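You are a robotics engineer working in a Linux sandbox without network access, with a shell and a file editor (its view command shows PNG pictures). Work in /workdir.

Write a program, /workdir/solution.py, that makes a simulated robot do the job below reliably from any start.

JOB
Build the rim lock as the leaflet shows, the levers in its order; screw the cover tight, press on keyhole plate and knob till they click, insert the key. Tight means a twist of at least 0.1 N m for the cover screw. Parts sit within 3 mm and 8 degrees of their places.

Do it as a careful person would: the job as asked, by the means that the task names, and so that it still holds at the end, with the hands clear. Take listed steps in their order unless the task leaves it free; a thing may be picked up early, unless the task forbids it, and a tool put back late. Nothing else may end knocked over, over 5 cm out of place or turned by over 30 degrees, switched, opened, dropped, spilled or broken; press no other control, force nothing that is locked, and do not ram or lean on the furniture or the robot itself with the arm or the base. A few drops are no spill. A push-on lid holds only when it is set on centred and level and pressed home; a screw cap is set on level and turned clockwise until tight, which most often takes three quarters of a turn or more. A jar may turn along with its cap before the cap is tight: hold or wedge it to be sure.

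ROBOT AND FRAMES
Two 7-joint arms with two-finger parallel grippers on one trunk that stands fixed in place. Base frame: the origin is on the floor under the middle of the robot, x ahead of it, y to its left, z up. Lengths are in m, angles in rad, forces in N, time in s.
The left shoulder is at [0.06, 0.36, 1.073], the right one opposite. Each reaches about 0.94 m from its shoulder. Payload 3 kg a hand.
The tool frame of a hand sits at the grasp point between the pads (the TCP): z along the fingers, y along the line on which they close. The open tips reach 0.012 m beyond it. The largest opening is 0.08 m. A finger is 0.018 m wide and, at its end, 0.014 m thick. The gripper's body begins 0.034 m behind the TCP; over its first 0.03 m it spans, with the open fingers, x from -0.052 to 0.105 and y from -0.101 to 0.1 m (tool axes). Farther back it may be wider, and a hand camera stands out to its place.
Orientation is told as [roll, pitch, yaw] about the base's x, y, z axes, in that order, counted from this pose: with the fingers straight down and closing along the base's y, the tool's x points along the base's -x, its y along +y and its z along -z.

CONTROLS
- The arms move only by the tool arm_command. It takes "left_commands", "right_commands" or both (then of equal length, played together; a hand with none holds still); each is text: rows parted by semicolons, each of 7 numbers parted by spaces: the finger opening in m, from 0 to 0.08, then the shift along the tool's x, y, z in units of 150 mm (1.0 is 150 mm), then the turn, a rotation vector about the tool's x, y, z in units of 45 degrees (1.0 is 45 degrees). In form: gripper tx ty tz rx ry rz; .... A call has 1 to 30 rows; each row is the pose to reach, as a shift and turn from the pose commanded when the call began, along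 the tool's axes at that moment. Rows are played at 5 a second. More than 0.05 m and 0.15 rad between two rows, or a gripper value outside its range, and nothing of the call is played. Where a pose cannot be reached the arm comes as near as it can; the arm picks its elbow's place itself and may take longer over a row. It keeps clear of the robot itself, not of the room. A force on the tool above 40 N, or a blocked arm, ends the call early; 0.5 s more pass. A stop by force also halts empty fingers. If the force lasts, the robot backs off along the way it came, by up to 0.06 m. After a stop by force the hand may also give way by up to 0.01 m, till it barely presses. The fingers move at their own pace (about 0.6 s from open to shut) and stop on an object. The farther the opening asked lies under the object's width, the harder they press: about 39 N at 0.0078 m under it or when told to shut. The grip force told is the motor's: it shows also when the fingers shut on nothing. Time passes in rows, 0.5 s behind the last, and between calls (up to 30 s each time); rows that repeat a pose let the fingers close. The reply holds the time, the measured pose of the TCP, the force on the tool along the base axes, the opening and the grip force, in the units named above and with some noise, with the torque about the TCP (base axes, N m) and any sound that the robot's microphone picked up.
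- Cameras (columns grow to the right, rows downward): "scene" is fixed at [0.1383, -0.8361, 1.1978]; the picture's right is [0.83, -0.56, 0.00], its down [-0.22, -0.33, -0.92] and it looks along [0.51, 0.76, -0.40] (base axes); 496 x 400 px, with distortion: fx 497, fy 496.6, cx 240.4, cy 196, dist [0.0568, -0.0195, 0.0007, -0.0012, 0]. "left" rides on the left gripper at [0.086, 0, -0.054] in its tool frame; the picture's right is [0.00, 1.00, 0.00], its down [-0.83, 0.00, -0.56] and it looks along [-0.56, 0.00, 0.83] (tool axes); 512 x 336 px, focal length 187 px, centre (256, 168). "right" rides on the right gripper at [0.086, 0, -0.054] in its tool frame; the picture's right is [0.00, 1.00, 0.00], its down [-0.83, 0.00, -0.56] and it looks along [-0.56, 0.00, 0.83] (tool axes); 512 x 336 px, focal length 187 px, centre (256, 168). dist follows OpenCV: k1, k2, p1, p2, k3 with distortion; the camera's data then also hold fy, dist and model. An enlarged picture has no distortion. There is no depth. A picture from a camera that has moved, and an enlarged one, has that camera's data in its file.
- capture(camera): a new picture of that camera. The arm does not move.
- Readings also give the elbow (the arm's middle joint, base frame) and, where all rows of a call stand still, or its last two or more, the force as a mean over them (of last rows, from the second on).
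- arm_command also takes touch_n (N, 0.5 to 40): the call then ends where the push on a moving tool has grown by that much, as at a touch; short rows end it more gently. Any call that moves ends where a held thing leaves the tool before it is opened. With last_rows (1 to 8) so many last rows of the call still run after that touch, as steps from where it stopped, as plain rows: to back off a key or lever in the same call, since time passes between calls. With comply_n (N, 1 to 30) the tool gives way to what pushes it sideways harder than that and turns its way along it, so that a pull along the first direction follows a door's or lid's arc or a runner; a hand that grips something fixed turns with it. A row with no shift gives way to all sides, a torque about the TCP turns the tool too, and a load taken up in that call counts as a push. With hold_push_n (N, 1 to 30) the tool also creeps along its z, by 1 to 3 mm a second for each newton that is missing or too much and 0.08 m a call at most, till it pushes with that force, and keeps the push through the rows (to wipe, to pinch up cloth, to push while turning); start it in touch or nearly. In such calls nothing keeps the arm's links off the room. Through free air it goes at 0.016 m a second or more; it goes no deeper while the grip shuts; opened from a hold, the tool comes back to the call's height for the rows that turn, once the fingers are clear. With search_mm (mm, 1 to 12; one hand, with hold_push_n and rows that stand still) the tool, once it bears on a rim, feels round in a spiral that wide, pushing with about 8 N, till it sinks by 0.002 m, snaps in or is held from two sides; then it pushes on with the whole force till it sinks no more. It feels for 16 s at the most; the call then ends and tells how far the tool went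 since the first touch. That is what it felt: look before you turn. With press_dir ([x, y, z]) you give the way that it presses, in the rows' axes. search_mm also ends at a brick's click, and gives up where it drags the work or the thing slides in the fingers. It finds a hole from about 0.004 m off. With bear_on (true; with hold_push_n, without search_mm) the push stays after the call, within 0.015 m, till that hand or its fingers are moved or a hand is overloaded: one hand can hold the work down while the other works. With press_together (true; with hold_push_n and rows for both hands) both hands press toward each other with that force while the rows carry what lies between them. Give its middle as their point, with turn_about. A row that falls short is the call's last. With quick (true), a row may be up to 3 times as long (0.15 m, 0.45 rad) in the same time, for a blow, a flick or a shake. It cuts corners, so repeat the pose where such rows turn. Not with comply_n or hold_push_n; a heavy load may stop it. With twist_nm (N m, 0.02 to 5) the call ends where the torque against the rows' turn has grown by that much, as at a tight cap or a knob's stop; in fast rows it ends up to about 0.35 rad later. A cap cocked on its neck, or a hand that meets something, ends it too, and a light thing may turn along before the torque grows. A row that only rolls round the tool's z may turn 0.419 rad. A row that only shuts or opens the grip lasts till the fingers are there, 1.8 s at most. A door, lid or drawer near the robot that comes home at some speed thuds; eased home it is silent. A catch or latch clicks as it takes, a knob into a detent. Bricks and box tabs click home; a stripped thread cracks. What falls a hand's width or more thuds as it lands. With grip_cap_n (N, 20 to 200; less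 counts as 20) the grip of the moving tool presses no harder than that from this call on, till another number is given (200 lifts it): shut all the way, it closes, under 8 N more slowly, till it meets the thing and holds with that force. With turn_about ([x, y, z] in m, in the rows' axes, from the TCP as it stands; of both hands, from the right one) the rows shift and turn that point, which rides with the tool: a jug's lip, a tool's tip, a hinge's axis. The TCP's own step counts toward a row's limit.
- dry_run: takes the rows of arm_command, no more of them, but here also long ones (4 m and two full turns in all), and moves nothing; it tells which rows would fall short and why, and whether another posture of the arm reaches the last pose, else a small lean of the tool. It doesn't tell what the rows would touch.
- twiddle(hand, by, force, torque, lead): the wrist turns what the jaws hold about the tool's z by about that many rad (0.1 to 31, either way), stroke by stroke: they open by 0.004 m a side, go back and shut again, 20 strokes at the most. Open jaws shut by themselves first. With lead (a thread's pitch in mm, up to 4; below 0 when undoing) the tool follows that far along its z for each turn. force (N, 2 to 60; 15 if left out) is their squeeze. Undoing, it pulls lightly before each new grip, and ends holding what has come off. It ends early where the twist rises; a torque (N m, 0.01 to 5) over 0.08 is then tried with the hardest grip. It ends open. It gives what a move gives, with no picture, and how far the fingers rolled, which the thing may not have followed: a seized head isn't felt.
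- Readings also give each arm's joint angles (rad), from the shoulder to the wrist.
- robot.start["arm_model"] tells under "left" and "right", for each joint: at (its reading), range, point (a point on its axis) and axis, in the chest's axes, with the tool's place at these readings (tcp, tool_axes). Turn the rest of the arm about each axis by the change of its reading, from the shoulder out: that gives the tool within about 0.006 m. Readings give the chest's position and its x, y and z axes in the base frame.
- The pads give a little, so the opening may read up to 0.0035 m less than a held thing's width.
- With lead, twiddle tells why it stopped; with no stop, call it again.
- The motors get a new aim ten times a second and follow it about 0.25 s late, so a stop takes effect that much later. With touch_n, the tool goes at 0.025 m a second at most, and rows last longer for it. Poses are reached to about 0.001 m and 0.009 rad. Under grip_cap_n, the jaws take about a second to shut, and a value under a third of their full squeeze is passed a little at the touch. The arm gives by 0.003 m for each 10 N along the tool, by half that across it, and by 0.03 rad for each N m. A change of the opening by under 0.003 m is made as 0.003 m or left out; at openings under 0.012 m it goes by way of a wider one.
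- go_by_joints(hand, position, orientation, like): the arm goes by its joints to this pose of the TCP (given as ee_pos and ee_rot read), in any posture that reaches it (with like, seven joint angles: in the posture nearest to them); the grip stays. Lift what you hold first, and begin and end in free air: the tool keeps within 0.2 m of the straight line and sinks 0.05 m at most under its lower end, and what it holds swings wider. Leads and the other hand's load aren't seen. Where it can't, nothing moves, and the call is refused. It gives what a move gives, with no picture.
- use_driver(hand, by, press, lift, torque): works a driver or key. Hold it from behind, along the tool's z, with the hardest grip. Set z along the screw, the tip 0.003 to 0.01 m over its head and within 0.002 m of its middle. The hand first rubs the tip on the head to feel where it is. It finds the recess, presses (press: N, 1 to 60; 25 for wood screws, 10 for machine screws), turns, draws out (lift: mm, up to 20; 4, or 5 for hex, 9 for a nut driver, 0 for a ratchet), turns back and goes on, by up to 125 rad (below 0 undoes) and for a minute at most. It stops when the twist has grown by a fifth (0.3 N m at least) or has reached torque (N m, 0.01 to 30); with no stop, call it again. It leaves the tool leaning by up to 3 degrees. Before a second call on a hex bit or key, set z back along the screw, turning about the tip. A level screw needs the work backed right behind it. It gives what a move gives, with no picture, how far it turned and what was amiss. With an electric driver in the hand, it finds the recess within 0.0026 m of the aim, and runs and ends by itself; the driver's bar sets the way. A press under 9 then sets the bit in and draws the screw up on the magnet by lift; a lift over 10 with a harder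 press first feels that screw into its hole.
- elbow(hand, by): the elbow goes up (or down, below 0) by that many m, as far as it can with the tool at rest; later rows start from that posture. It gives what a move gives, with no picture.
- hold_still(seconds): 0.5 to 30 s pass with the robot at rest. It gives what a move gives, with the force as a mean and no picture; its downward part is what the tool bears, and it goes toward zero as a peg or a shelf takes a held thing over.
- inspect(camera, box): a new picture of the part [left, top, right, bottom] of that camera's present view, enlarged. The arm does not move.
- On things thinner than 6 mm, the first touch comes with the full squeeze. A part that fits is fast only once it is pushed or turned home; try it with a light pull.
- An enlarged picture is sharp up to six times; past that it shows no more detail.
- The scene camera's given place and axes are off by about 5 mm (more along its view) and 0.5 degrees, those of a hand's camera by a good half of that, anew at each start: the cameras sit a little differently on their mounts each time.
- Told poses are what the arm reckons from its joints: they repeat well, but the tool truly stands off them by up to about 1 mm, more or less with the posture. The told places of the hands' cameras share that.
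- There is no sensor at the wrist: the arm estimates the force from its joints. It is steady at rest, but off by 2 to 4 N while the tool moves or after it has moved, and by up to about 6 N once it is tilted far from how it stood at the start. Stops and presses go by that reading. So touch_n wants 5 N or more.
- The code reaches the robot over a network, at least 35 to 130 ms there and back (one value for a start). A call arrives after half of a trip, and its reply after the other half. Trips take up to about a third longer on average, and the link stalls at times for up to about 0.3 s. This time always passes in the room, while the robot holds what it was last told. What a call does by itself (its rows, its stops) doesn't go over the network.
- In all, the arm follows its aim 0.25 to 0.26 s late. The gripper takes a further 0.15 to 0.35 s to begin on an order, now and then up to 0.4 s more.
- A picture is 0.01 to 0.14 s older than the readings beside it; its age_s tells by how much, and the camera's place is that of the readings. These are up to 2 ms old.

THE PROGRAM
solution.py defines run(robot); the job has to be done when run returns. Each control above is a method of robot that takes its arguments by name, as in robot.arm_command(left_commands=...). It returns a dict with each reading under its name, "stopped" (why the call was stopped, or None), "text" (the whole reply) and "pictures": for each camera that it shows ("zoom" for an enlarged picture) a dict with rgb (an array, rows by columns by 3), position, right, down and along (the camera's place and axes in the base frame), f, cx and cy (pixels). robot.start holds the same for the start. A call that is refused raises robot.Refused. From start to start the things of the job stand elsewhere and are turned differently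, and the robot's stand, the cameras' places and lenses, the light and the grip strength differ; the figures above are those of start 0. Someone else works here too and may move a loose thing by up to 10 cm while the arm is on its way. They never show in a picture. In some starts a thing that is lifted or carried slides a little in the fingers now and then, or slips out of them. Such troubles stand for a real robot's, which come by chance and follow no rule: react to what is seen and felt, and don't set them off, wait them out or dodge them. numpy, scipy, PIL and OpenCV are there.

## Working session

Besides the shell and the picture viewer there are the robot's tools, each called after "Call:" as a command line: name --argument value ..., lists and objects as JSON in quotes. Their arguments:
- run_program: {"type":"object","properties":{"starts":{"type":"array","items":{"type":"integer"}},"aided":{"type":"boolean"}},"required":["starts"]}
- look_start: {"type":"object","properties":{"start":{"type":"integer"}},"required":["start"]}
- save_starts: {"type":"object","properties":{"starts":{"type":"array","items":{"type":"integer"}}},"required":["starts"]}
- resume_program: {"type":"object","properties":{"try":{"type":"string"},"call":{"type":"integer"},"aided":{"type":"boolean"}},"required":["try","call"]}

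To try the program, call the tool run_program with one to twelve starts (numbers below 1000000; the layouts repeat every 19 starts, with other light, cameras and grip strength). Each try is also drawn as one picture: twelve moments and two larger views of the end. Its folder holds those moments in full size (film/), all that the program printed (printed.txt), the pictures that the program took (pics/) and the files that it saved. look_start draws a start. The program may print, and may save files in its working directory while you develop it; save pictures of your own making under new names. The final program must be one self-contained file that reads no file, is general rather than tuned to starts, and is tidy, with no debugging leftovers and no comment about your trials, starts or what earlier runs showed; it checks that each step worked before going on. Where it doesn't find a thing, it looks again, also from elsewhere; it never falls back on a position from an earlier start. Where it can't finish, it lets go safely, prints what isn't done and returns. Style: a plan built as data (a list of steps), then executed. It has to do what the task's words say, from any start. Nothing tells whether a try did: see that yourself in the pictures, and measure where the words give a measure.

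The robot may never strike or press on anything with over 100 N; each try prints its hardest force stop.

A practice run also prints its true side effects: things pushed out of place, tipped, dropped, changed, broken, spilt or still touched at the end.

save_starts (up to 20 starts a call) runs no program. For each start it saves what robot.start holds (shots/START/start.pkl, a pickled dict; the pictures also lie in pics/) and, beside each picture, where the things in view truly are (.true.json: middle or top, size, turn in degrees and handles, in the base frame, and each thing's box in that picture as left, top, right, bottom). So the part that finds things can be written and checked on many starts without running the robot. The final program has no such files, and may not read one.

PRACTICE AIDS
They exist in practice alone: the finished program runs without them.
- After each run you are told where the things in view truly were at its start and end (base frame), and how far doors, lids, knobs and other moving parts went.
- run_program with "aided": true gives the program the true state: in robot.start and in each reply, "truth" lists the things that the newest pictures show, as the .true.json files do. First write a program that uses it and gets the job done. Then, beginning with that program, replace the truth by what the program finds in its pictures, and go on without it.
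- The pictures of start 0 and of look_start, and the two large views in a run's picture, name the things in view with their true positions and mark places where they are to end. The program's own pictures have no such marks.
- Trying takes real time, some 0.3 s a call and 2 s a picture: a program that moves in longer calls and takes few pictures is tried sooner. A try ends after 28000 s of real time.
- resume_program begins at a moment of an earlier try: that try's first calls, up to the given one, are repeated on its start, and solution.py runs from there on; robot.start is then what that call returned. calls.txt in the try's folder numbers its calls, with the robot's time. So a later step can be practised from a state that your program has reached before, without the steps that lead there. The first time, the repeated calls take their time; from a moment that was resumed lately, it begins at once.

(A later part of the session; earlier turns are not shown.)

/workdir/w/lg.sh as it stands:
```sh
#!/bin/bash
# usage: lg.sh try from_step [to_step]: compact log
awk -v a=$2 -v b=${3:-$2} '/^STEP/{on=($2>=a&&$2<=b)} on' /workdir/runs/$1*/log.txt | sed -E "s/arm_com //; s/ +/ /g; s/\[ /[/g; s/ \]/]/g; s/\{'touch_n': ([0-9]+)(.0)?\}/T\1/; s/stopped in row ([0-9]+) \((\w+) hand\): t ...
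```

Call:
run_program --starts '[64,65,66,67,68,69,70,71,79,80,81,82]' --aided true

```text
start 64: the program ran to its end; ended at 1477 s after 869 calls; force stops 0; side effects: none; picture: runs/041_start64/film.png
truly, at the start (base frame, m): rim lock case middle [0.785, -0.073, 0.758], turned -89.0 degrees; dead bolt middle [0.825, 0.121, 0.75], turned -120.0 degrees; red lever middle [0.67, 0.131, 0.757], turned -96.0 degrees; yellow lever middle [0.738, 0.229, 0.757], turned -96.0 degrees; green lever middle [0.612, 0.137, 0.757], turned -96.0 degrees; blue lever middle [0.68, 0.235, 0.757], turned -96.0 degrees; white lever middle [0.727, 0.126, 0.757], turned -96.0 degrees; bevelled latch middle [0.858, 0.248, 0.749], turned -123.0 degrees; brass follower middle [0.856, 0.376, 0.75], turned -52.0 degrees; copper link middle [0.806, -0.252, 0.758], turned -90.0 degrees; snib slide middle [0.85, -0.283, 0.758], turned -90.0 degrees; black lock cover middle [0.672, -0.454, 0.746], turned -65.0 degrees; square spindle middle [0.684, -0.216, 0.773], turned -90.0 degrees; brass rose middle [0.626, 0.24, 0.752], turned -96.0 degrees; long door key middle [0.686, -0.288, 0.786], turned -90.0 degrees; cover screw middle [0.624, -0.216, 0.756], turned -90.0 degrees
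truly, at the end (base frame, m): rim lock case middle [0.746, -0.087, 0.758], turned -91.0 degrees; dead bolt middle [0.732, -0.105, 0.756], turned -91.0 degrees; red lever middle [0.732, -0.092, 0.75], turned -91.0 degrees; yellow lever middle [0.732, -0.092, 0.753], turned -91.0 degrees; green lever middle [0.733, -0.092, 0.756], turned -90.0 degrees; blue lever middle [0.732, -0.092, 0.759], turned -92.0 degrees; white lever middle [0.732, -0.092, 0.762], turned -92.0 degrees; bevelled latch middle [0.77, -0.125, 0.755], turned -91.0 degrees; brass follower middle [0.779, -0.037, 0.756], turned -91.0 degrees; latch spring middle [0.768, -0.06, 0.75], turned 89.0 degrees; copper link middle [0.769, -0.058, 0.756], turned -90.0 degrees; snib slide middle [0.8, -0.114, 0.756], turned -91.0 degrees; black lock cover middle [0.746, -0.087, 0.773], turned -91.0 degrees; brass rose middle [0.784, -0.037, 0.773], turned 9.0 degrees; long door key middle [0.708, -0.096, 0.781], turned -91.0 degrees; cover screw middle [0.707, -0.025, 0.765], turned -71.0 degrees
end 05:04 3488 s

start 65: the program ran to its end; ended at 1635 s after 1007 calls; force stops 1, the hardest at 40 N; side effects: none; picture: runs/041_start65/film.png
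truly, at the start (base frame, m): rim lock case middle [0.799, -0.078, 0.758], turned -91.0 degrees; dead bolt middle [0.876, 0.116, 0.75], turned -90.0 degrees; red lever middle [0.677, 0.131, 0.757], turned -95.0 degrees; yellow lever middle [0.745, 0.229, 0.757], turned -95.0 degrees; green lever middle [0.619, 0.136, 0.757], turned -95.0 degrees; blue lever middle [0.687, 0.234, 0.757], turned -95.0 degrees; white lever middle [0.735, 0.125, 0.757], turned -95.0 degrees; bevelled latch middle [0.877, 0.299, 0.749], turned -77.0 degrees; brass follower middle [0.747, 0.37, 0.75], turned -110.0 degrees; latch spring middle [0.828, -0.243, 0.759], turned -87.0 degrees; copper link middle [0.786, -0.271, 0.758], turned -87.0 degrees; snib slide middle [0.831, -0.299, 0.758], turned -87.0 degrees; black lock cover middle [0.804, -0.483, 0.746], turned -72.0 degrees; square spindle middle [0.662, -0.242, 0.773], turned -87.0 degrees; brass rose middle [0.633, 0.239, 0.752], turned -95.0 degrees; long door key middle [0.668, -0.314, 0.786], turned -87.0 degrees
truly, at the end (base frame, m): rim lock case middle [0.759, -0.091, 0.758], turned -92.0 degrees; dead bolt middle [0.745, -0.109, 0.756], turned -92.0 degrees; red lever middle [0.746, -0.096, 0.75], turned -91.0 degrees; yellow lever middle [0.746, -0.096, 0.753], turned -91.0 degrees; green lever middle [0.682, 0.088, 0.753], turned -98.0 degrees; blue lever middle [0.745, -0.096, 0.756], turned -91.0 degrees; white lever middle [0.745, -0.096, 0.759], turned -91.0 degrees; bevelled latch middle [0.783, -0.13, 0.755], turned -92.0 degrees; brass follower middle [0.793, -0.042, 0.756], turned -92.0 degrees; copper link middle [0.783, -0.063, 0.756], turned -90.0 degrees; snib slide middle [0.813, -0.12, 0.756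], turned -92.0 degrees; black lock cover middle [0.759, -0.092, 0.773], turned -92.0 degrees; square spindle middle [0.799, -0.042, 0.771], turned 87.0 degrees; brass rose middle [0.799, -0.043, 0.773], turned -82.0 degrees; long door key middle [0.719, -0.1, 0.781], turned -92.0 degrees; cover screw middle [0.721, -0.028, 0.765], turned -73.0 degrees
fit lever 3: the green lever slipped out of the right hand
fit lever 3: the green lever was not found
fit lever 3: the green lever was not found
fit lever 3: the green lever was not found
fit lever 3: the green lever was not found
fit lever 3: the green lever was not found
fit lever 3: the green lever was not found
fit lever 3: the green lever was not found
FAILED 12
end 05:09 3790 s

start 66: the program ran to its end; ended at 1657 s after 987 calls; force stops 0; side effects: none; picture: runs/041_start66/film.png
truly, at the start (base frame, m): rim lock case middle [0.773, -0.051, 0.758], turned -92.0 degrees; dead bolt middle [0.891, 0.114, 0.75], turned -90.0 degrees; red lever middle [0.709, 0.13, 0.757], turned -92.0 degrees; yellow lever middle [0.769, 0.232, 0.757], turned -92.0 degrees; green lever middle [0.651, 0.131, 0.757], turned -92.0 degrees; blue lever middle [0.711, 0.234, 0.757], turned -92.0 degrees; white lever middle [0.767, 0.128, 0.757], turned -92.0 degrees; bevelled latch middle [0.906, 0.303, 0.749], turned -78.0 degrees; brass follower middle [0.676, 0.36, 0.75], turned -86.0 degrees; latch spring middle [0.849, -0.226, 0.759], turned -90.0 degrees; copper link middle [0.805, -0.252, 0.758], turned -90.0 degrees; snib slide middle [0.848, -0.282, 0.758], turned -90.0 degrees; black lock cover middle [0.749, -0.467, 0.746], turned -55.0 degrees; square spindle middle [0.683, -0.215,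 0.773], turned -90.0 degrees; brass rose middle [0.657, 0.235, 0.752], turned -92.0 degrees; long door key middle [0.684, -0.288, 0.786], turned -90.0 degrees
truly, at the end (base frame, m): rim lock case middle [0.742, -0.064, 0.758], turned -91.0 degrees; dead bolt middle [0.728, -0.082, 0.756], turned -91.0 degrees; red lever middle [0.728, -0.069, 0.75], turned -91.0 degrees; yellow lever middle [0.728, -0.069, 0.753], turned -91.0 degrees; green lever middle [0.728, -0.069, 0.756], turned -91.0 degrees; blue lever middle [0.728, -0.069, 0.759], turned -91.0 degrees; white lever middle [0.728, -0.069, 0.762], turned -91.0 degrees; bevelled latch middle [0.766, -0.102, 0.755], turned -92.0 degrees; brass follower middle [0.775, -0.014, 0.756], turned -91.0 degrees; latch spring middle [0.764, -0.036, 0.75], turned -91.0 degrees; snib slide middle [0.796, -0.091, 0.756], turned -91.0 degrees; black lock cover middle [0.742, -0.064, 0.773], turned -91.0 degrees; brass rose middle [0.78, -0.014, 0.773], turned -92.0 degrees; long door key middle [0.704, -0.073, 0.781], turned -91.0 degrees; cover screw middle [0.703, -0.001, 0.765], turned -17.0 degrees; cover screw middle [0.7, -0.115, 0.765], turned -96.0 degrees
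fit the follower: the follower is not where it was
fit the latch: the latch is not where it was
tighten the first screw: the screwdriver slipped out of the left hand
end 05:06 3597 s

start 67: the program ran to its end; ended at 1674 s after 943 calls; force stops 2, the hardest at 40 N; side effects: none; picture: runs/041_start67/film.png
truly, at the start (base frame, m): rim lock case middle [0.813, -0.057, 0.758], turned -90.0 degrees; dead bolt middle [0.839, 0.141, 0.75], turned -93.0 degrees; red lever middle [0.69, 0.131, 0.757], turned -98.0 degrees; yellow lever middle [0.762, 0.227, 0.757], turned -98.0 degrees; green lever middle [0.633, 0.139, 0.757], turned -98.0 degrees; blue lever middle [0.704, 0.234, 0.757], turned -98.0 degrees; white lever middle [0.748, 0.124, 0.757], turned -98.0 degrees; bevelled latch middle [0.916, 0.245, 0.749], turned -66.0 degrees; brass follower middle [0.775, 0.375, 0.75], turned -105.0 degrees; latch spring middle [0.835, -0.247, 0.759], turned -88.0 degrees; copper link middle [0.792, -0.274, 0.758], turned -88.0 degrees; snib slide middle [0.836, -0.303, 0.758], turned -88.0 degrees; black lock cover middle [0.692, -0.464, 0.746], turned -117.0 degrees; square spindle middle [0.669, -0.242, 0.773], turned -88.0 degrees; brass rose middle [0.651, 0.241, 0.752], turned -98.0 degrees; long door key middle [0.673, -0.314, 0.786], turned -88.0 degrees
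truly, at the end (base frame, m): rim lock case middle [0.78, -0.087, 0.758], turned -89.0 degrees; dead bolt middle [0.766, -0.105, 0.756], turned -89.0 degrees; red lever middle [0.766, -0.092, 0.75], turned -89.0 degrees; yellow lever middle [0.767, -0.092, 0.753], turned -89.0 degrees; green lever middle [0.767, -0.092, 0.756], turned -88.0 degrees; blue lever middle [0.767, -0.092, 0.759], turned -88.0 degrees; white lever middle [0.767, -0.092, 0.762], turned -88.0 degrees; bevelled latch middle [0.806, -0.124, 0.755], turned -89.0 degrees; brass follower middle [0.813, -0.036, 0.756], turned -89.0 degrees; latch spring middle [0.802, -0.058, 0.75], turned -88.0 degrees; copper link middle [0.802, -0.057, 0.756], turned -88.0 degrees; snib slide middle [0.836, -0.112, 0.756], turned -89.0 degrees; black lock cover middle [0.781, -0.087, 0.773], turned -89.0 degrees; brass rose middle [0.818, -0.036, 0.773], turned 39.0 degrees; long door key middle [0.741, -0.098, 0.781], turned -88.0 degrees; cover screw middle [0.739, -0.026, 0.765], turned -69.0 degrees
tighten the first screw: the first screw is not tight yet
tighten the first screw: the first screw is not tight yet
end 05:20 4506 s

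start 68: the program ran to its end; ended at 1709 s after 1007 calls; force stops 0; side effects: none; picture: runs/041_start68/film.png
truly, at the start (base frame, m): rim lock case middle [0.779, -0.077, 0.758], turned -82.0 degrees; dead bolt middle [0.813, 0.117, 0.75], turned -89.0 degrees; red lever middle [0.673, 0.162, 0.757], turned -93.0 degrees; yellow lever middle [0.736, 0.263, 0.757], turned -93.0 degrees; green lever middle [0.615, 0.165, 0.757], turned -93.0 degrees; blue lever middle [0.678, 0.266, 0.757], turned -93.0 degrees; white lever middle [0.731, 0.159, 0.757], turned -93.0 degrees; bevelled latch middle [0.834, 0.283, 0.749], turned -88.0 degrees; brass follower middle [0.83, 0.381, 0.75], turned -69.0 degrees; latch spring middle [0.857, -0.237, 0.759], turned -90.0 degrees; copper link middle [0.813, -0.263, 0.758], turned -90.0 degrees; snib slide middle [0.857, -0.293, 0.758], turned -90.0 degrees; black lock cover middle [0.727, -0.424, 0.746], turned -82.0 degrees; square spindle middle [0.69, -0.227, 0.773], turned -90.0 degrees; brass rose middle [0.624, 0.269, 0.752], turned -93.0 degrees; long door key middle [0.693, -0.3, 0.786], turned -90.0 degrees
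truly, at the end (base frame, m): rim lock case middle [0.744, -0.092, 0.758], turned -82.0 degrees; dead bolt middle [0.733, -0.112, 0.756], turned -82.0 degrees; red lever middle [0.731, -0.099, 0.75], turned -82.0 degrees; yellow lever middle [0.731, -0.099, 0.753], turned -82.0 degrees; green lever middle [0.731, -0.099, 0.756], turned -81.0 degrees; blue lever middle [0.731, -0.099, 0.759], turned -81.0 degrees; white lever middle [0.731, -0.099, 0.762], turned -81.0 degrees; bevelled latch middle [0.773, -0.125, 0.755], turned -82.0 degrees; brass follower middle [0.769, -0.038, 0.756], turned -83.0 degrees; latch spring middle [0.762, -0.06, 0.75], turned 98.0 degrees; copper link middle [0.762, -0.06, 0.756], turned -81.0 degrees; snib slide middle [0.802, -0.11, 0.756], turned -82.0 degrees; black lock cover middle [0.744, -0.092, 0.773], turned -82.0 degrees; brass rose middle [0.775, -0.038, 0.773], turned -80.0 degrees; long door key middle [0.708, -0.108, 0.781], turned -82.0 degrees; cover screw middle [0.695, -0.036, 0.765], turned -79.0 degrees
fit the snib: the snib slipped out of the right hand
fit the knob: the knob slipped out of the right hand
end 05:14 4079 s

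start 69: the program ran to its end; ended at 1651 s after 977 calls; force stops 0; side effects: none; picture: runs/041_start69/film.png
truly, at the start (base frame, m): rim lock case middle [0.774, -0.047, 0.758], turned -95.0 degrees; dead bolt middle [0.855, 0.147, 0.75], turned -105.0 degrees; red lever middle [0.671, 0.159, 0.757], turned -93.0 degrees; yellow lever middle [0.735, 0.26, 0.757], turned -93.0 degrees; green lever middle [0.613, 0.162, 0.757], turned -93.0 degrees; blue lever middle [0.677, 0.263, 0.757], turned -93.0 degrees; white lever middle [0.729, 0.156, 0.757], turned -93.0 degrees; bevelled latch middle [0.929, 0.278, 0.749], turned -109.0 degrees; brass follower middle [0.854, 0.26, 0.75], turned -57.0 degrees; latch spring middle [0.838, -0.236, 0.759], turned -92.0 degrees; copper link middle [0.793, -0.26, 0.758], turned -92.0 degrees; snib slide middle [0.836, -0.292, 0.758], turned -92.0 degrees; black lock cover middle [0.718, -0.458, 0.746], turned -91.0 degrees; square spindle middle [0.673, -0.219, 0.773], turned -92.0 degrees; brass rose middle [0.623, 0.266, 0.752], turned -93.0 degrees; long door key middle [0.672, -0.291, 0.786], turned -92.0 degrees
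truly, at the end (base frame, m): rim lock case middle [0.743, -0.061, 0.758], turned -95.0 degrees; dead bolt middle [0.728, -0.078, 0.756], turned -95.0 degrees; red lever middle [0.729, -0.065, 0.75], turned -95.0 degrees; yellow lever middle [0.729, -0.065, 0.753], turned -95.0 degrees; green lever middle [0.729, -0.065, 0.756], turned -95.0 degrees; blue lever middle [0.729, -0.065, 0.759], turned -95.0 degrees; white lever middle [0.729, -0.065, 0.762], turned -95.0 degrees; bevelled latch middle [0.765, -0.101, 0.755], turned -96.0 degrees; brass follower middle [0.78, -0.014, 0.756], turned -95.0 degrees; latch spring middle [0.768, -0.035, 0.75], turned -95.0 degrees; copper link middle [0.769, -0.034, 0.756], turned -95.0 degrees; snib slide middle [0.796, -0.091, 0.756], turned -95.0 degrees; black lock cover middle [0.744, -0.061, 0.773], turned -95.0 degrees; brass rose middle [0.786, -0.015, 0.773], turned -98.0 degrees; long door key middle [0.703, -0.068, 0.781], turned -95.0 degrees; cover screw middle [0.698, -0.11, 0.765], turned -106.0 degrees
fit lever 3: the green lever slipped out of the right hand
fit the key: the right arm was stopped on its way
fit the key: the right arm was stopped on its way
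fit the key: the right arm was stopped on its way
fit the knob: the knob is not where it was
end 05:12 4024 s

start 70: the program ran to its end; ended at 1857 s after 972 calls; force stops 2, the hardest at 40 N; side effects: none; picture: runs/041_start70/film.png
truly, at the start (base frame, m): rim lock case middle [0.795, -0.056, 0.758], turned -81.0 degrees; dead bolt middle [0.872, 0.14, 0.75], turned -107.0 degrees; red lever middle [0.702, 0.152, 0.757], turned -78.0 degrees; yellow lever middle [0.736, 0.266, 0.757], turned -78.0 degrees; green lever middle [0.646, 0.14, 0.757], turned -78.0 degrees; blue lever middle [0.68, 0.254, 0.757], turned -78.0 degrees; white lever middle [0.759, 0.165, 0.757], turned -78.0 degrees; bevelled latch middle [0.873, 0.269, 0.749], turned -112.0 degrees; brass follower middle [0.793, 0.404, 0.75], turned -86.0 degrees; copper link middle [0.828, -0.263, 0.758], turned -88.0 degrees; snib slide middle [0.873, -0.291, 0.758], turned -88.0 degrees; black lock cover middle [0.838, -0.447, 0.746], turned -64.0 degrees; square spindle middle [0.705, -0.232, 0.773], turned -88.0 degrees; brass rose middle [0.627, 0.242, 0.752], turned -78.0 degrees; long door key middle [0.71, -0.304, 0.786], turned -88.0 degrees; keyhole plate middle [0.775, -0.299, 0.759], turned -88.0 degrees
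truly, at the end (base frame, m): rim lock case middle [0.752, -0.073, 0.758], turned -81.0 degrees; dead bolt middle [0.741, -0.093, 0.756], turned -81.0 degrees; red lever middle [0.739, -0.08, 0.75], turned -82.0 degrees; yellow lever middle [0.74, -0.08, 0.753], turned -81.0 degrees; green lever middle [0.739, -0.08, 0.756], turned -81.0 degrees; blue lever middle [0.74, -0.08, 0.759], turned -81.0 degrees; white lever middle [0.74, -0.08, 0.762], turned -81.0 degrees; bevelled latch middle [0.783, -0.107, 0.755], turned -82.0 degrees; brass follower middle [0.777, -0.018, 0.756], turned -81.0 degrees; latch spring middle [0.77, -0.042, 0.75], turned 99.0 degrees; copper link middle [0.771, -0.04, 0.756], turned -80.0 degrees; snib slide middle [0.81, -0.09, 0.756], turned -81.0 degrees; black lock cover middle [0.752, -0.073, 0.773], turned -81.0 degrees; brass rose middle [0.782, -0.018, 0.773], turned -85.0 degrees; long door key middle [0.714, -0.089, 0.781], turned -81.0 degrees; cover screw middle [0.704, -0.018, 0.765], turned -77.0 degrees
tighten the first screw: the first screw is not tight yet
tighten the first screw: the first screw is not tight yet
tighten the first screw: the first screw is not tight yet
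tighten the first screw: the first screw is not tight yet
end 05:25 4788 s

start 71: the program ran to its end; ended at 1977 s after 838 calls; force stops 1, the hardest at 40 N; side effects: none; picture: runs/041_start71/film.png
truly, at the start (base frame, m): rim lock case middle [0.808, -0.062, 0.758], turned -88.0 degrees; dead bolt middle [0.836, 0.154, 0.75], turned -66.0 degrees; red lever middle [0.664, 0.118, 0.757], turned -88.0 degrees; yellow lever middle [0.717, 0.224, 0.757], turned -88.0 degrees; green lever middle [0.606, 0.115, 0.757], turned -88.0 degrees; blue lever middle [0.659, 0.222, 0.757], turned -88.0 degrees; white lever middle [0.722, 0.12, 0.757], turned -88.0 degrees; bevelled latch middle [0.906, 0.244, 0.749], turned -89.0 degrees; brass follower middle [0.683, 0.378, 0.75], turned -82.0 degrees; latch spring middle [0.835, -0.223, 0.759], turned -89.0 degrees; copper link middle [0.791, -0.25, 0.758], turned -89.0 degrees; snib slide middle [0.836, -0.279, 0.758], turned -89.0 degrees; black lock cover middle [0.677, -0.433, 0.746], turned -112.0 degrees; square spindle middle [0.669, -0.216, 0.773], turned -89.0 degrees; brass rose middle [0.605, 0.22, 0.752], turned -88.0 degrees; long door key middle [0.672, -0.288, 0.786], turned -89.0 degrees
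truly, at the end (base frame, m): rim lock case middle [0.769, -0.077, 0.758], turned -88.0 degrees; dead bolt middle [0.756, -0.095, 0.756], turned -88.0 degrees; red lever middle [0.755, -0.082, 0.75], turned -88.0 degrees; yellow lever middle [0.755, -0.083, 0.753], turned -89.0 degrees; green lever middle [0.755, -0.083, 0.756], turned -88.0 degrees; blue lever middle [0.755, -0.083, 0.759], turned -88.0 degrees; white lever middle [0.755, -0.083, 0.762], turned -88.0 degrees; bevelled latch middle [0.795, -0.114, 0.755], turned -89.0 degrees; brass follower middle [0.8, -0.027, 0.756], turned -88.0 degrees; latch spring middle [0.79, -0.049, 0.75], turned 92.0 degrees; copper link middle [0.791, -0.048, 0.756], turned -87.0 degrees; snib slide middle [0.824, -0.102, 0.756], turned -88.0 degrees; black lock cover middle [0.769, -0.077, 0.773], turned -88.0 degrees; square spindle middle [0.661, -0.217, 0.773], turned -89.0 degrees; brass rose middle [0.605, 0.22, 0.752], turned -88.0 degrees; long door key middle [0.664, -0.29, 0.786], turned -89.0 degrees
tighten the first screw: the first screw is not tight yet
tighten the first screw: the first screw is not tight yet
tighten the first screw: the first screw is not tight yet
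tighten the first screw: the first screw is not tight yet
tighten the first screw: the first screw is not tight yet
tighten the first screw: the first screw is not tight yet
tighten the first screw: the first screw is not tight yet
tighten the first screw: the first screw is not tight yet
tighten the first screw: the first screw is not tight yet
CRASH ^^^^^
  File "solution.py", line 976, in play
    stopped = self.order(self.robot.arm_command, **{f"{self.side}_commands": text}, **options)
  File "solution.py", line 914, in order
    return self.read(control(**arguments))["stopped"]
                     ~~~~~~~^^^^^^^^^^^^^
  File "solution.py", line 2419, in g
    if time.time()-T0>CAP[0]: CAP[0]=1e9; raise TimeoutError('real time cap')
                                          ^^^^^^^^^^^^^^^^^^^^^^^^^^^^^^^^^^^
TimeoutError: real time cap

FAILED 20
end 05:50 6322 s

start 79: the program ran to its end; ended at 1510 s after 879 calls; force stops 1, the hardest at 40 N; side effects: none; picture: runs/041_start79/film.png
truly, at the start (base frame, m): rim lock case middle [0.796, -0.085, 0.758], turned -98.0 degrees; dead bolt middle [0.892, 0.138, 0.75], turned -83.0 degrees; red lever middle [0.691, 0.138, 0.757], turned -94.0 degrees; yellow lever middle [0.757, 0.237, 0.757], turned -94.0 degrees; green lever middle [0.634, 0.142, 0.757], turned -94.0 degrees; blue lever middle [0.699, 0.241, 0.757], turned -94.0 degrees; white lever middle [0.749, 0.133, 0.757], turned -94.0 degrees; bevelled latch middle [0.823, 0.235, 0.749], turned -86.0 degrees; brass follower middle [0.742, 0.399, 0.75], turned -116.0 degrees; latch spring middle [0.868, -0.252, 0.759], turned -91.0 degrees; copper link middle [0.824, -0.277, 0.758], turned -91.0 degrees; snib slide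 middle [0.867, -0.308, 0.758], turned -91.0 degrees; black lock cover middle [0.825, -0.431, 0.746], turned -93.0 degrees; square spindle middle [0.703, -0.238, 0.773], turned -91.0 degrees; brass rose middle [0.645, 0.245, 0.752], turned -94.0 degrees; long door key middle [0.703, -0.31, 0.786], turned -91.0 degrees
truly, at the end (base frame, m): rim lock case middle [0.755, -0.098, 0.758], turned -99.0 degrees; dead bolt middle [0.739, -0.114, 0.756], turned -99.0 degrees; red lever middle [0.741, -0.101, 0.75], turned -99.0 degrees; yellow lever middle [0.741, -0.101, 0.753], turned -99.0 degrees; green lever middle [0.741, -0.101, 0.756], turned -99.0 degrees; blue lever middle [0.741, -0.101, 0.759], turned -99.0 degrees; white lever middle [0.741, -0.101, 0.762], turned -99.0 degrees; bevelled latch middle [0.774, -0.139, 0.755], turned -100.0 degrees; brass follower middle [0.796, -0.054, 0.756], turned -100.0 degrees; latch spring middle [0.781, -0.074, 0.75], turned -99.0 degrees; copper link middle [0.783, -0.073, 0.756], turned -99.0 degrees; snib slide middle [0.805, -0.132, 0.756], turned -99.0 degrees; black lock cover middle [0.755, -0.098, 0.773], turned -99.0 degrees; brass rose middle [0.801, -0.055, 0.773], turned -89.0 degrees; long door key middle [0.716, -0.101, 0.781], turned -99.0 degrees; cover screw middle [0.726, -0.031, 0.765], turned -82.0 degrees
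end 05:10 3876 s

start 80: the program ran to its end; ended at 1511 s after 900 calls; force stops 1, the hardest at 40 N; side effects: none; picture: runs/041_start80/film.png
truly, at the start (base frame, m): rim lock case middle [0.809, -0.077, 0.758], turned -89.0 degrees; dead bolt middle [0.877, 0.139, 0.75], turned -102.0 degrees; red lever middle [0.702, 0.142, 0.757], turned -80.0 degrees; yellow lever middle [0.74, 0.254, 0.757], turned -80.0 degrees; green lever middle [0.645, 0.131, 0.757], turned -80.0 degrees; blue lever middle [0.683, 0.244, 0.757], turned -80.0 degrees; white lever middle [0.759, 0.152, 0.757], turned -80.0 degrees; bevelled latch middle [0.839, 0.328, 0.749], turned -72.0 degrees; brass follower middle [0.697, 0.351, 0.75], turned -94.0 degrees; copper link middle [0.801, -0.283, 0.758], turned -94.0 degrees; snib slide middle [0.843, -0.316, 0.758], turned -94.0 degrees; black lock cover middle [0.707, -0.473, 0.746], turned -80.0 degrees; square spindle middle [0.682, -0.24, 0.773], turned -94.0 degrees; brass rose middle [0.63, 0.234, 0.752], turned -80.0 degrees; long door key middle [0.679, -0.312, 0.786], turned -93.0 degrees; cover screw middle [0.622, -0.236, 0.756], turned -94.0 degrees
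truly, at the end (base frame, m): rim lock case middle [0.765, -0.091, 0.758], turned -90.0 degrees; dead bolt middle [0.752, -0.109, 0.756], turned -90.0 degrees; red lever middle [0.751, -0.096, 0.75], turned -90.0 degrees; yellow lever middle [0.752, -0.096, 0.753], turned -90.0 degrees; green lever middle [0.752, -0.096, 0.756], turned -90.0 degrees; blue lever middle [0.752, -0.096, 0.759], turned -90.0 degrees; white lever middle [0.752, -0.096, 0.762], turned -90.0 degrees; bevelled latch middle [0.79, -0.129, 0.755], turned -90.0 degrees; brass follower middle [0.798, -0.041, 0.756], turned -90.0 degrees; latch spring middle [0.787, -0.064, 0.75], turned -90.0 degrees; copper link middle [0.788, -0.062, 0.756], turned -89.0 degrees; snib slide middle [0.82, -0.117, 0.756], turned -90.0 degrees; black lock cover middle [0.766, -0.091, 0.773], turned -90.0 degrees; brass rose middle [0.803, -0.04, 0.773], turned 46.0 degrees; long door key middle [0.726, -0.101, 0.781], turned -90.0 degrees; cover screw middle [0.726, -0.029, 0.765], turned -133.0 degrees
end 05:09 3782 s

start 81: the program ran to its end; ended at 1734 s after 1065 calls; force stops 1, the hardest at 40 N; side effects: none; picture: runs/041_start81/film.png
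truly, at the start (base frame, m): rim lock case middle [0.806, -0.089, 0.758], turned -94.0 degrees; dead bolt middle [0.867, 0.099, 0.75], turned -95.0 degrees; red lever middle [0.683, 0.146, 0.757], turned -97.0 degrees; yellow lever middle [0.753, 0.243, 0.757], turned -97.0 degrees; green lever middle [0.625, 0.153, 0.757], turned -97.0 degrees; blue lever middle [0.695, 0.25, 0.757], turned -97.0 degrees; white lever middle [0.74, 0.139, 0.757], turned -97.0 degrees; bevelled latch middle [0.839, 0.264, 0.749], turned -93.0 degrees; brass follower middle [0.842, 0.393, 0.75], turned -104.0 degrees; copper link middle [0.819, -0.275, 0.758], turned -90.0 degrees; snib slide middle [0.863, -0.305, 0.758], turned -90.0 degrees; black lock cover middle [0.793, -0.444, 0.746], turned -80.0 degrees; square spindle middle [0.697, -0.239, 0.773], turned -90.0 degrees; brass rose middle [0.641, 0.256, 0.752], turned -97.0 degrees; long door key middle [0.699, -0.311, 0.786], turned -90.0 degrees; keyhole plate middle [0.765, -0.309, 0.759], turned -90.0 degrees
truly, at the end (base frame, m): rim lock case middle [0.763, -0.102, 0.758], turned -93.0 degrees; dead bolt middle [0.748, -0.119, 0.756], turned -93.0 degrees; bevelled latch middle [0.786, -0.141, 0.755], turned -94.0 degrees; black lock cover middle [0.763, -0.102, 0.773], turned -93.0 degrees; brass rose middle [0.804, -0.054, 0.773], turned -100.0 degrees; long door key middle [0.725, -0.11, 0.781], turned -92.0 degrees; cover screw middle [0.726, -0.038, 0.765], turned -94.0 degrees; cover screw middle [0.719, -0.151, 0.765], turned -98.0 degrees; keyhole plate middle [0.722, -0.11, 0.772], turned -93.0 degrees; brass door knob middle [0.804, -0.053, 0.801], turned -93.0 degrees; fittings board middle [0.713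, -0.279, 0.755], turned -90.0 degrees; lever board middle [0.689, 0.198, 0.748], turned -97.0 degrees; cross screwdriver middle [0.627, -0.068, 0.755], turned 97.0 degrees; rubber mat middle [0.805, -0.089, 0.741], turned -94.0 degrees
fit the bolt: the bolt slipped out of the left hand
fit the bolt: the bolt slipped out of the left hand
fit lever 3: the green lever slipped out of the right hand
fit the spindle: the spindle slipped out of the right hand
fit the rose: the rose slipped out of the left hand
fit the rose: the rose slipped out of the right hand
end 05:12 3992 s

start 82: the program ran to its end; ended at 1500 s after 904 calls; force stops 3, the hardest at 40 N; side effects: none; picture: runs/041_start82/film.png
truly, at the start (base frame, m): rim lock case middle [0.798, -0.064, 0.758], turned -101.0 degrees; dead bolt middle [0.823, 0.133, 0.75], turned -95.0 degrees; red lever middle [0.7, 0.166, 0.757], turned -91.0 degrees; yellow lever middle [0.759, 0.269, 0.757], turned -91.0 degrees; green lever middle [0.642, 0.167, 0.757], turned -91.0 degrees; blue lever middle [0.701, 0.27, 0.757], turned -91.0 degrees; white lever middle [0.758, 0.165, 0.757], turned -91.0 degrees; bevelled latch middle [0.897, 0.198, 0.749], turned -104.0 degrees; brass follower middle [0.641, 0.349, 0.75], turned -82.0 degrees; latch spring middle [0.838, -0.265, 0.759], turned -91.0 degrees; copper link middle [0.793, -0.29, 0.758], turned -91.0 degrees; snib slide middle [0.837, -0.321, 0.758], turned -91.0 degrees; black lock cover middle [0.759, -0.458, 0.746], turned -103.0 degrees; square spindle middle [0.672, -0.253, 0.773], turned -91.0 degrees; brass rose middle [0.647, 0.271, 0.752], turned -91.0 degrees; long door key middle [0.673, -0.325, 0.786], turned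 -91.0 degrees
truly, at the end (base frame, m): rim lock case middle [0.756, -0.08, 0.758], turned -103.0 degrees; dead bolt middle [0.738, -0.094, 0.756], turned -103.0 degrees; red lever middle [0.741, -0.081, 0.75], turned -104.0 degrees; yellow lever middle [0.741, -0.081, 0.753], turned -104.0 degrees; green lever middle [0.741, -0.082, 0.756], turned -104.0 degrees; blue lever middle [0.741, -0.082, 0.759], turned -103.0 degrees; white lever middle [0.741, -0.082, 0.762], turned -103.0 degrees; bevelled latch middle [0.771, -0.122, 0.755], turned -104.0 degrees; brass follower middle [0.799, -0.038, 0.756], turned -102.0 degrees; latch spring middle [0.783, -0.058, 0.75], turned -103.0 degrees; copper link middle [0.785, -0.056, 0.756], turned -103.0 degrees; snib slide middle [0.803, -0.117, 0.756], turned -103.0 degrees; black lock cover middle [0.756, -0.08, 0.773], turned -103.0 degrees; brass rose middle [0.804, -0.039, 0.773], turned 32.0 degrees; long door key middle [0.716, -0.081, 0.781], turned -103.0 degrees; cover screw middle [0.731, -0.01, 0.765], turned -68.0 degrees
tighten the first screw: the first screw is not tight yet
end 05:07 3735 s
```

```bash
cd /workdir; for s in 71 70 67 82; do echo == $s; W=420 w/lg.sh 041_start$s 18 21 | grep -E "^STEP|use_dri|DRIVER|measure_screw|PRINT|TRUE cover screw" | sed -E "s/\{'hand.*'by': ([0-9.]{4})[^}]*\}/by \1/" | grep -v "^DRIVER"| cut -c1-400 | head -48; done
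```

```text
== 71
STEP 18 run the first screw in real 1566 cpu 72 {'arm_command': 1292, 'inspect': 167, 'capture': 4}
 fit117 measure_screw screw p=[729.23 -130.23 758.19] yaw -88.2 tilt 0.6 share 0.59 n 66 d0=[0.05 -0.04 -3.11] [-0.01 -0.47 0.]
STEP 19 run the second screw in real 2023 cpu 73 {'arm_command': 1744, 'inspect': 171, 'capture': 4}
 fit120 measure_screw screw p=[726.5 -15.46 758.59] yaw -88.6 tilt 0.2 share 0.74 n 83 d0=[0.05 0.25 -3.01] [-0.42 -0.2 0.]
STEP 20 tighten the first screw real 2449 cpu 75 {'arm_command': 2164, 'inspect': 175, 'capture': 4}
 fit127 measure_screw screw p=[729.49 -129.89 758.53] yaw -88.6 tilt 0.2 share 0.66 n 71 d0=[0.1 -0.57 0.03] [-0.18 -0.13 0.]
 #671 use_dri r r1 by 12.5 p=[723.3 -128.9 941.3] w=29.0 F=[1.3 -1.4 0.2] t=1215 turned: 0.0 | stopped: the bit has found no recess
 fit131 measure_screw screw p=[729.89 -129.96 758.38] yaw -88.5 tilt 0.1 share 0.65 n 66 d0=[-0.1 -0.21 0.07] [-0.35 -0.1 0.]
PRINT tighten the first screw: the first screw is not tight yet
 fit135 measure_screw screw p=[729.74 -128.81 758.85] yaw -88.5 tilt 0.2 share 0.59 n 64 d0=[-1.22 -0.37 0.53] [-0.25 -0.09 0.]
 #688 use_dri r r1 by 14.7 p=[725.2 -130.6 941.3] w=29.0 F=[1.1 -0.8 0.4] t=1296 turned: 0.0 | stopped: the bit has found no recess
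 fit139 measure_screw screw p=[729.85 -130. 758.4] yaw -88.5 tilt 0.3 share 0.59 n 60 d0=[-0.01 -0.32 -0.12] [-0.11 -0.11 0.]
PRINT tighten the first screw: the first screw is not tight yet
 fit143 measure_screw screw p=[729.82 -130.05 758.66] yaw -88.4 tilt 0.4 share 0.63 n 64 d0=[0.01 -0.38 0.1] [-0.06 -0.15 0.]
 #704 use_dri r r1 by 12.5 p=[723.3 -125.6 941.3] w=29.0 F=[0.2 -1.5 0.7] t=1376 turned: 0.0 | stopped: the bit has found no recess
 fit147 measure_screw screw p=[729.74 -129.9 758.48] yaw -88.4 tilt 0.5 share 0.63 n 64 d0=[0.04 -0.43 0.08] [0.02 -0.16 0.]
PRINT tighten the first screw: the first screw is not tight yet
 fit151 measure_screw screw p=[729.78 -129.91 758.48] yaw -88.4 tilt 0.4 share 0.62 n 63 d0=[0.02 -0.38 0.1] [-0.07 -0.15 0.]
 #719 use_dri r r1 by 12.5 p=[726.7 -129.2 941.1] w=29.0 F=[0. -1.2 1.3] t=1453 turned: 0.0 | stopped: the bit has found no recess
 fit155 measure_screw screw p=[729.97 -130.19 758.73] yaw -88.4 tilt 0.5 share 0.57 n 59 d0=[0.14 -0.53 0.07] [0.08 -0.14 0.]
PRINT tighten the first screw: the first screw is not tight yet
 fit159 measure_screw screw p=[730.1 -129.98 758.59] yaw -88.4 tilt 0.5 share 0.68 n 68 d0=[0.02 -0.31 0.07] [0.07 0.06 -0.]
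 #736 use_dri r r1 by 12.5 p=[725.7 -126. 941.5] w=29.0 F=[0. -1.8 1.2] t=1533 turned: 0.0 | stopped: the bit has found no recess
 fit163 measure_screw screw p=[730.05 -129.94 758.65] yaw -88.3 tilt 0.5 share 0.64 n 64 d0=[-0. -0.43 0.13] [0.06 -0.05 0.]
PRINT tighten the first screw: the first screw is not tight yet
 fit167 measure_screw screw p=[729.98 -129.97 758.61] yaw -88.3 tilt 0.5 share 0.60 n 60 d0=[0.03 -0.52 0.07] [-0.06 -0.17 0.]
 #752 use_dri r r1 by 12.5 p=[722.7 -123.3 941.4] w=29.0 F=[1.2 -1.9 0.3] t=1612 turned: 0.0 | stopped: the bit has found no recess
 fit171 measure_screw screw p=[730.81 -129.91 758.53] yaw -88.3 tilt 0.7 share 0.58 n 59 d0=[-0.05 0.18 0.08] [0.28 0.02 -0.]
PRINT tighten the first screw: the first screw is not tight yet
 fit175 measure_screw screw p=[730.2 -129.92 758.59] yaw -88.3 tilt 0.6 share 0.56 n 56 d0=[-0.05 -0.38 0.14] [0.14 -0.12 0.]
 #768 use_dri r r1 by 12.7 p=[722.5 -123.6 941.4] w=29.0 F=[0.1 -1.4 0.3] t=1690 turned: 0.0 | stopped: the bit has found no recess
 fit179 measure_screw screw p=[730.68 -130.07 758.62] yaw -88.2 tilt 0.5 share 0.63 n 65 d0=[-0.08 -0.12 0.13] [0.02 -0.11 0.]
PRINT tighten the first screw: the first screw is not tight yet
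 fit183 measure_screw screw p=[730.32 -130.24 758.62] yaw -88.2 tilt 0.4 share 0.64 n 65 d0=[0.03 -0.42 0.12] [-0.1 -0.13 0.]
 #783 use_dri r r1 by 12.7 p=[723.2 -126. 941.5] w=29.0 F=[-0.2 -1.2 0.7] t=1768 turned: 0.0 | stopped: the bit has found no recess
 fit187 measure_screw screw p=[730.4 -130.36 758.57] yaw -88.2 tilt 0.6 share 0.59 n 60 d0=[0.15 -0.37 0.04] [0.19 0.01 -0.]
PRINT tighten the first screw: the first screw is not tight yet
 fit191 measure_screw screw p=[730.31 -130.31 758.67] yaw -88.2 tilt 0.4 share 0.62 n 63 d0=[0.08 -0.5 0.1] [-0.12 -0.13 0.]
 #800 use_dri r r1 by 12.5 p=[721.8 -125.3 941.6] w=29.0 F=[0.2 -1.8 1.4] t=1848 turned: 0.0 | stopped: the bit has found no recess
 fit195 measure_screw screw p=[730.84 -130.15 758.54] yaw -88.2 tilt 0.6 share 0.56 n 57 d0=[-0.04 0.23 -0.13] [0.21 0.06 -0.]
PRINT tighten the first screw: the first screw is not tight yet
 fit199 measure_screw screw p=[730.11 -130.37 758.71] yaw -88.1 tilt 0.5 share 0.63 n 64 d0=[0.16 -0.48 0.04] [-0.09 -0.17 0.]
 #816 use_dri r r1 by 12.5 p=[722.2 -125.1 941.5] w=29.0 F=[-0.6 -3.1 -0.1] t=1926 turned: 0.0 | stopped: the bit has found no recess
PRINT CRASH ^^^^^
PRINT FAILED 20
END 05:50:49 {'arm_command': 2580, 'inspect': 260, 'capture': 4, 'hold_still': 2, 'use_driver': 3337}
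== 70
STEP 18 run the first screw in real 1609 cpu 79 {'arm_command': 1313, 'inspect': 183, 'capture': 3}
 TRUE cover screw [705. -17. 771.] -53.0 0
 TRUE cover screw [721. -130. 771.] -65.0 0
 TRUE cover screw [705. -17. 771.] -53.0 0
 TRUE cover screw [721. -130. 771.] -65.0 0
 TRUE cover screw [705. -17. 771.] -53.0 0
 TRUE cover screw [721. -130. 771.] -65.0 0
 TRUE cover screw [705. -17. 771.] -53.0 0
 TRUE cover screw [721. -130. 771.] -65.0 0
 TRUE cover screw [705. -17. 771.] -53.0 0
 TRUE cover screw [721. -130. 771.] -65.0 0
 TRUE cover screw [705. -17. 771.] -53.0 0
 TRUE cover screw [721. -130. 771.] -65.0 0
 TRUE cover screw [705. -17. 771.] -53.0 0
 TRUE cover screw [721. -130. 771.] -65.0 0
 TRUE cover screw [705. -17. 771.] -53.0 0
 TRUE cover screw [721. -130. 771.] -65.0 0
 TRUE cover screw [705. -17. 771.] -54.0 0
 TRUE cover screw [720. -130. 771.] 56.0 0
 TRUE cover screw [705. -17. 771.] -54.0 0
 TRUE cover screw [720. -130. 771.] 56.0 0
 TRUE cover screw [705. -17. 771.] -54.0 0
 TRUE cover screw [720. -130. 771.] 56.0 0
 TRUE cover screw [704. -17. 771.] -54.0 0
 TRUE cover screw [720. -130. 771.] 57.0 0
 TRUE cover screw [704. -17. 771.] -54.0 0
 TRUE cover screw [720. -130. 770.] 177.0 0
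 TRUE cover screw [704. -17. 771.] -54.0 0
 TRUE cover screw [720. -130. 770.] 177.0 0
 TRUE cover screw [704. -17. 771.] -54.0 0
 TRUE cover screw [720. -130. 770.] 177.0 0
 TRUE cover screw [704. -18. 771.] -54.0 0
 TRUE cover screw [720. -131. 770.] 177.0 0
 TRUE cover screw [704. -18. 771.] -54.0 0
 TRUE cover screw [720. -131. 769.] -64.0 0
 TRUE cover screw [704. -18. 771.] -54.0 0
 TRUE cover screw [720. -131. 769.] -64.0 0
 TRUE cover screw [704. -18. 771.] -54.0 0
 TRUE cover screw [720. -131. 769.] -64.0 0
 TRUE cover screw [704. -18. 771.] -54.0 0
 TRUE cover screw [720. -131. 769.] -64.0 0
 TRUE cover screw [704. -18. 771.] -54.0 0
 TRUE cover screw [720. -131. 769.] 57.0 0
 TRUE cover screw [704. -18. 771.] -54.0 0
 TRUE cover screw [720. -131. 769.] 57.0 0
 TRUE cover screw [704. -18. 771.] -54.0 0
 TRUE cover screw [720. -131. 769.] 57.0 0
 TRUE cover screw [704. -18. 771.] -54.0 0
== 67
STEP 18 run the first screw in real 1614 cpu 83 {'arm_command': 1330, 'inspect': 169, 'capture': 4}
 fit128 measure_screw screw p=[739.72 -140.12 758.02] yaw -88.7 tilt 0.4 share 0.77 n 89 d0=[0.46 -0.41 -2.95] [-0.18 -0.35 -0.]
STEP 19 run the second screw in real 2113 cpu 85 {'arm_command': 1824, 'inspect': 173, 'capture': 4}
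 fit131 measure_screw screw p=[737.6 -25.81 757.86] yaw -88.6 tilt 0.4 share 0.66 n 76 d0=[0.65 -0.13 -2.93] [-0.09 -0.31 -0.]
STEP 20 tighten the first screw real 2529 cpu 86 {'arm_command': 2234, 'inspect': 178, 'capture': 4}
 fit140 measure_screw screw p=[739.83 -139.28 757.95] yaw -88.6 tilt 0.2 share 0.71 n 75 d0=[0.44 -0.17 0.19] [-0.07 -0.06 -0.]
 #700 use_dri r r1 by 13.1 p=[732.6 -140.1 941.6] w=29.2 F=[-0.5 -1.1 0.7] t=1211 turned: 0.0 | stopped: the bit has found no recess
 fit144 measure_screw screw p=[739.65 -139.03 758.] yaw -88.6 tilt 0.2 share 0.64 n 67 d0=[0.29 -0.28 0.2] [-0.08 -0.07 -0.]
PRINT tighten the first screw: the first screw is not tight yet
 fit148 measure_screw screw p=[739.66 -139.3 758.1] yaw -88.6 tilt 0.3 share 0.64 n 67 d0=[0.34 -0.3 0.17] [-0.12 -0.01 -0.]
 #717 use_dri r r1 by 13.3 p=[732.6 -138.6 941.6] w=29.2 F=[-1.3 -0.6 -0.3] t=1290 turned: 0.0 | stopped: the bit has found no recess
 fit152 measure_screw screw p=[739.88 -139.22 757.89] yaw -88.5 tilt 0.5 share 0.72 n 68 d0=[0.35 -0.28 0.16] [-0.23 0.2 0.]
PRINT tighten the first screw: the first screw is not tight yet
 fit156 measure_screw screw p=[739.89 -139.35 757.87] yaw -88.6 tilt 0.2 share 0.73 n 77 d0=[0.43 -0.17 0.15] [0.02 0.02 0.]
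 #733 use_dri r r1 by 13.1 p=[736.4 -142.7 942.5] w=29.2 F=[0.4 -0.2 -0.2] t=1330 turned: 0.646 | stopped: the twist has grown
 fit160 measure_screw screw p=[739.75 -139.24 757.79] yaw -88.6 tilt 0.4 share 0.61 n 59 d0=[0.39 -0.28 0.18] [-0.22 -0.19 -0.]
STEP 21 tighten the second screw real 3658 cpu 104 {'arm_command': 2413, 'inspect': 206, 'capture': 4, 'hold_still': 2, 'use_driver': 902}
 fit164 measure_screw screw p=[738.29 -25.15 757.98] yaw -88.6 tilt 0.3 share 0.59 n 55 d0=[0.49 -0.17 0.17] [0.04 0.16 0.]
 #750 use_dri r r1 by 13.0 p=[738.6 -26.1 942.7] w=29.2 F=[-1.7 -0.3 0.9] t=1372 turned: 0.087 | stopped: the twist has grown
 fit168 measure_screw screw p=[738.42 -25.11 757.99] yaw -88.6 tilt 0.4 share 0.70 n 71 d0=[0.43 -0.17 0.21] [0.07 0.24 0.]
== 82
STEP 18 run the first screw in real 1543 cpu 76 {'arm_command': 1273, 'inspect': 168, 'capture': 3}
 fit124 measure_screw screw p=[705.62 -122.72 758.08] yaw -101.6 tilt 0.5 share 0.75 n 86 d0=[0.51 -0.44 -2.93] [-0.17 -0.37 0.]
STEP 19 run the second screw in real 1937 cpu 78 {'arm_command': 1662, 'inspect': 171, 'capture': 3}
 fit127 measure_screw screw p=[729.72 -9.49 758.29] yaw -103.0 tilt 0.5 share 0.75 n 87 d0=[0.54 0.07 -2.9] [0.29 -0.41 -0.]
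STEP 20 tighten the first screw real 2369 cpu 79 {'arm_command': 2089, 'inspect': 175, 'capture': 3}
 fit134 measure_screw screw p=[703.93 -121.27 758.16] yaw -102.9 tilt 0.2 share 0.55 n 62 d0=[0.25 -0.6 0.19] [0.1 0.17 -0.]
 #675 use_dri r r1 by 13.2 p=[694.6 -115.5 940.4] w=29.2 F=[1.9 -0.4 -0.5] t=1118 turned: 4.032 | stopped: the bit has left its recess
 fit138 measure_screw screw p=[704.15 -121.04 757.92] yaw -103.0 tilt 0.2 share 0.65 n 71 d0=[0.3 -0.52 0.15] [0.05 0.01 -0.]
PRINT tighten the first screw: the first screw is not tight yet
 fit142 measure_screw screw p=[704.06 -121.45 757.83] yaw -102.9 tilt 0.2 share 0.61 n 66 d0=[0.4 -0.29 0.1] [-0.19 -0.04 0.]
 #691 use_dri r r1 by 12.8 p=[703. -124.2 941.7] w=29.2 F=[2. -0.4 -0.1] t=1157 turned: 1.187 | stopped: the twist has grown
 fit146 measure_screw screw p=[704.05 -121.16 757.72] yaw -103.0 tilt 0.4 share 0.57 n 60 d0=[0.32 -0.44 0.15] [0.14 -0.05 -0.]
STEP 21 tighten the second screw real 2870 cpu 89 {'arm_command': 2210, 'inspect': 196, 'capture': 3, 'hold_still': 2, 'use_driver': 349}
 fit150 measure_screw screw p=[730.05 -10.32 757.88] yaw -102.9 tilt 0.3 share 0.67 n 72 d0=[0.34 -0.07 0.3] [0.14 0.05 -0.]
 #707 use_dri r r1 by 13.8 p=[728.9 -11.6 941.7] w=29.2 F=[0.8 0.2 1.3] t=1198 turned: 0.087 | stopped: the twist has grown
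 fit154 measure_screw screw p=[730.16 -10.48 758.01] yaw -102.9 tilt 0.2 share 0.68 n 65 d0=[0.42 -0.02 0.12] [-0.22 -0.16 0.]
```

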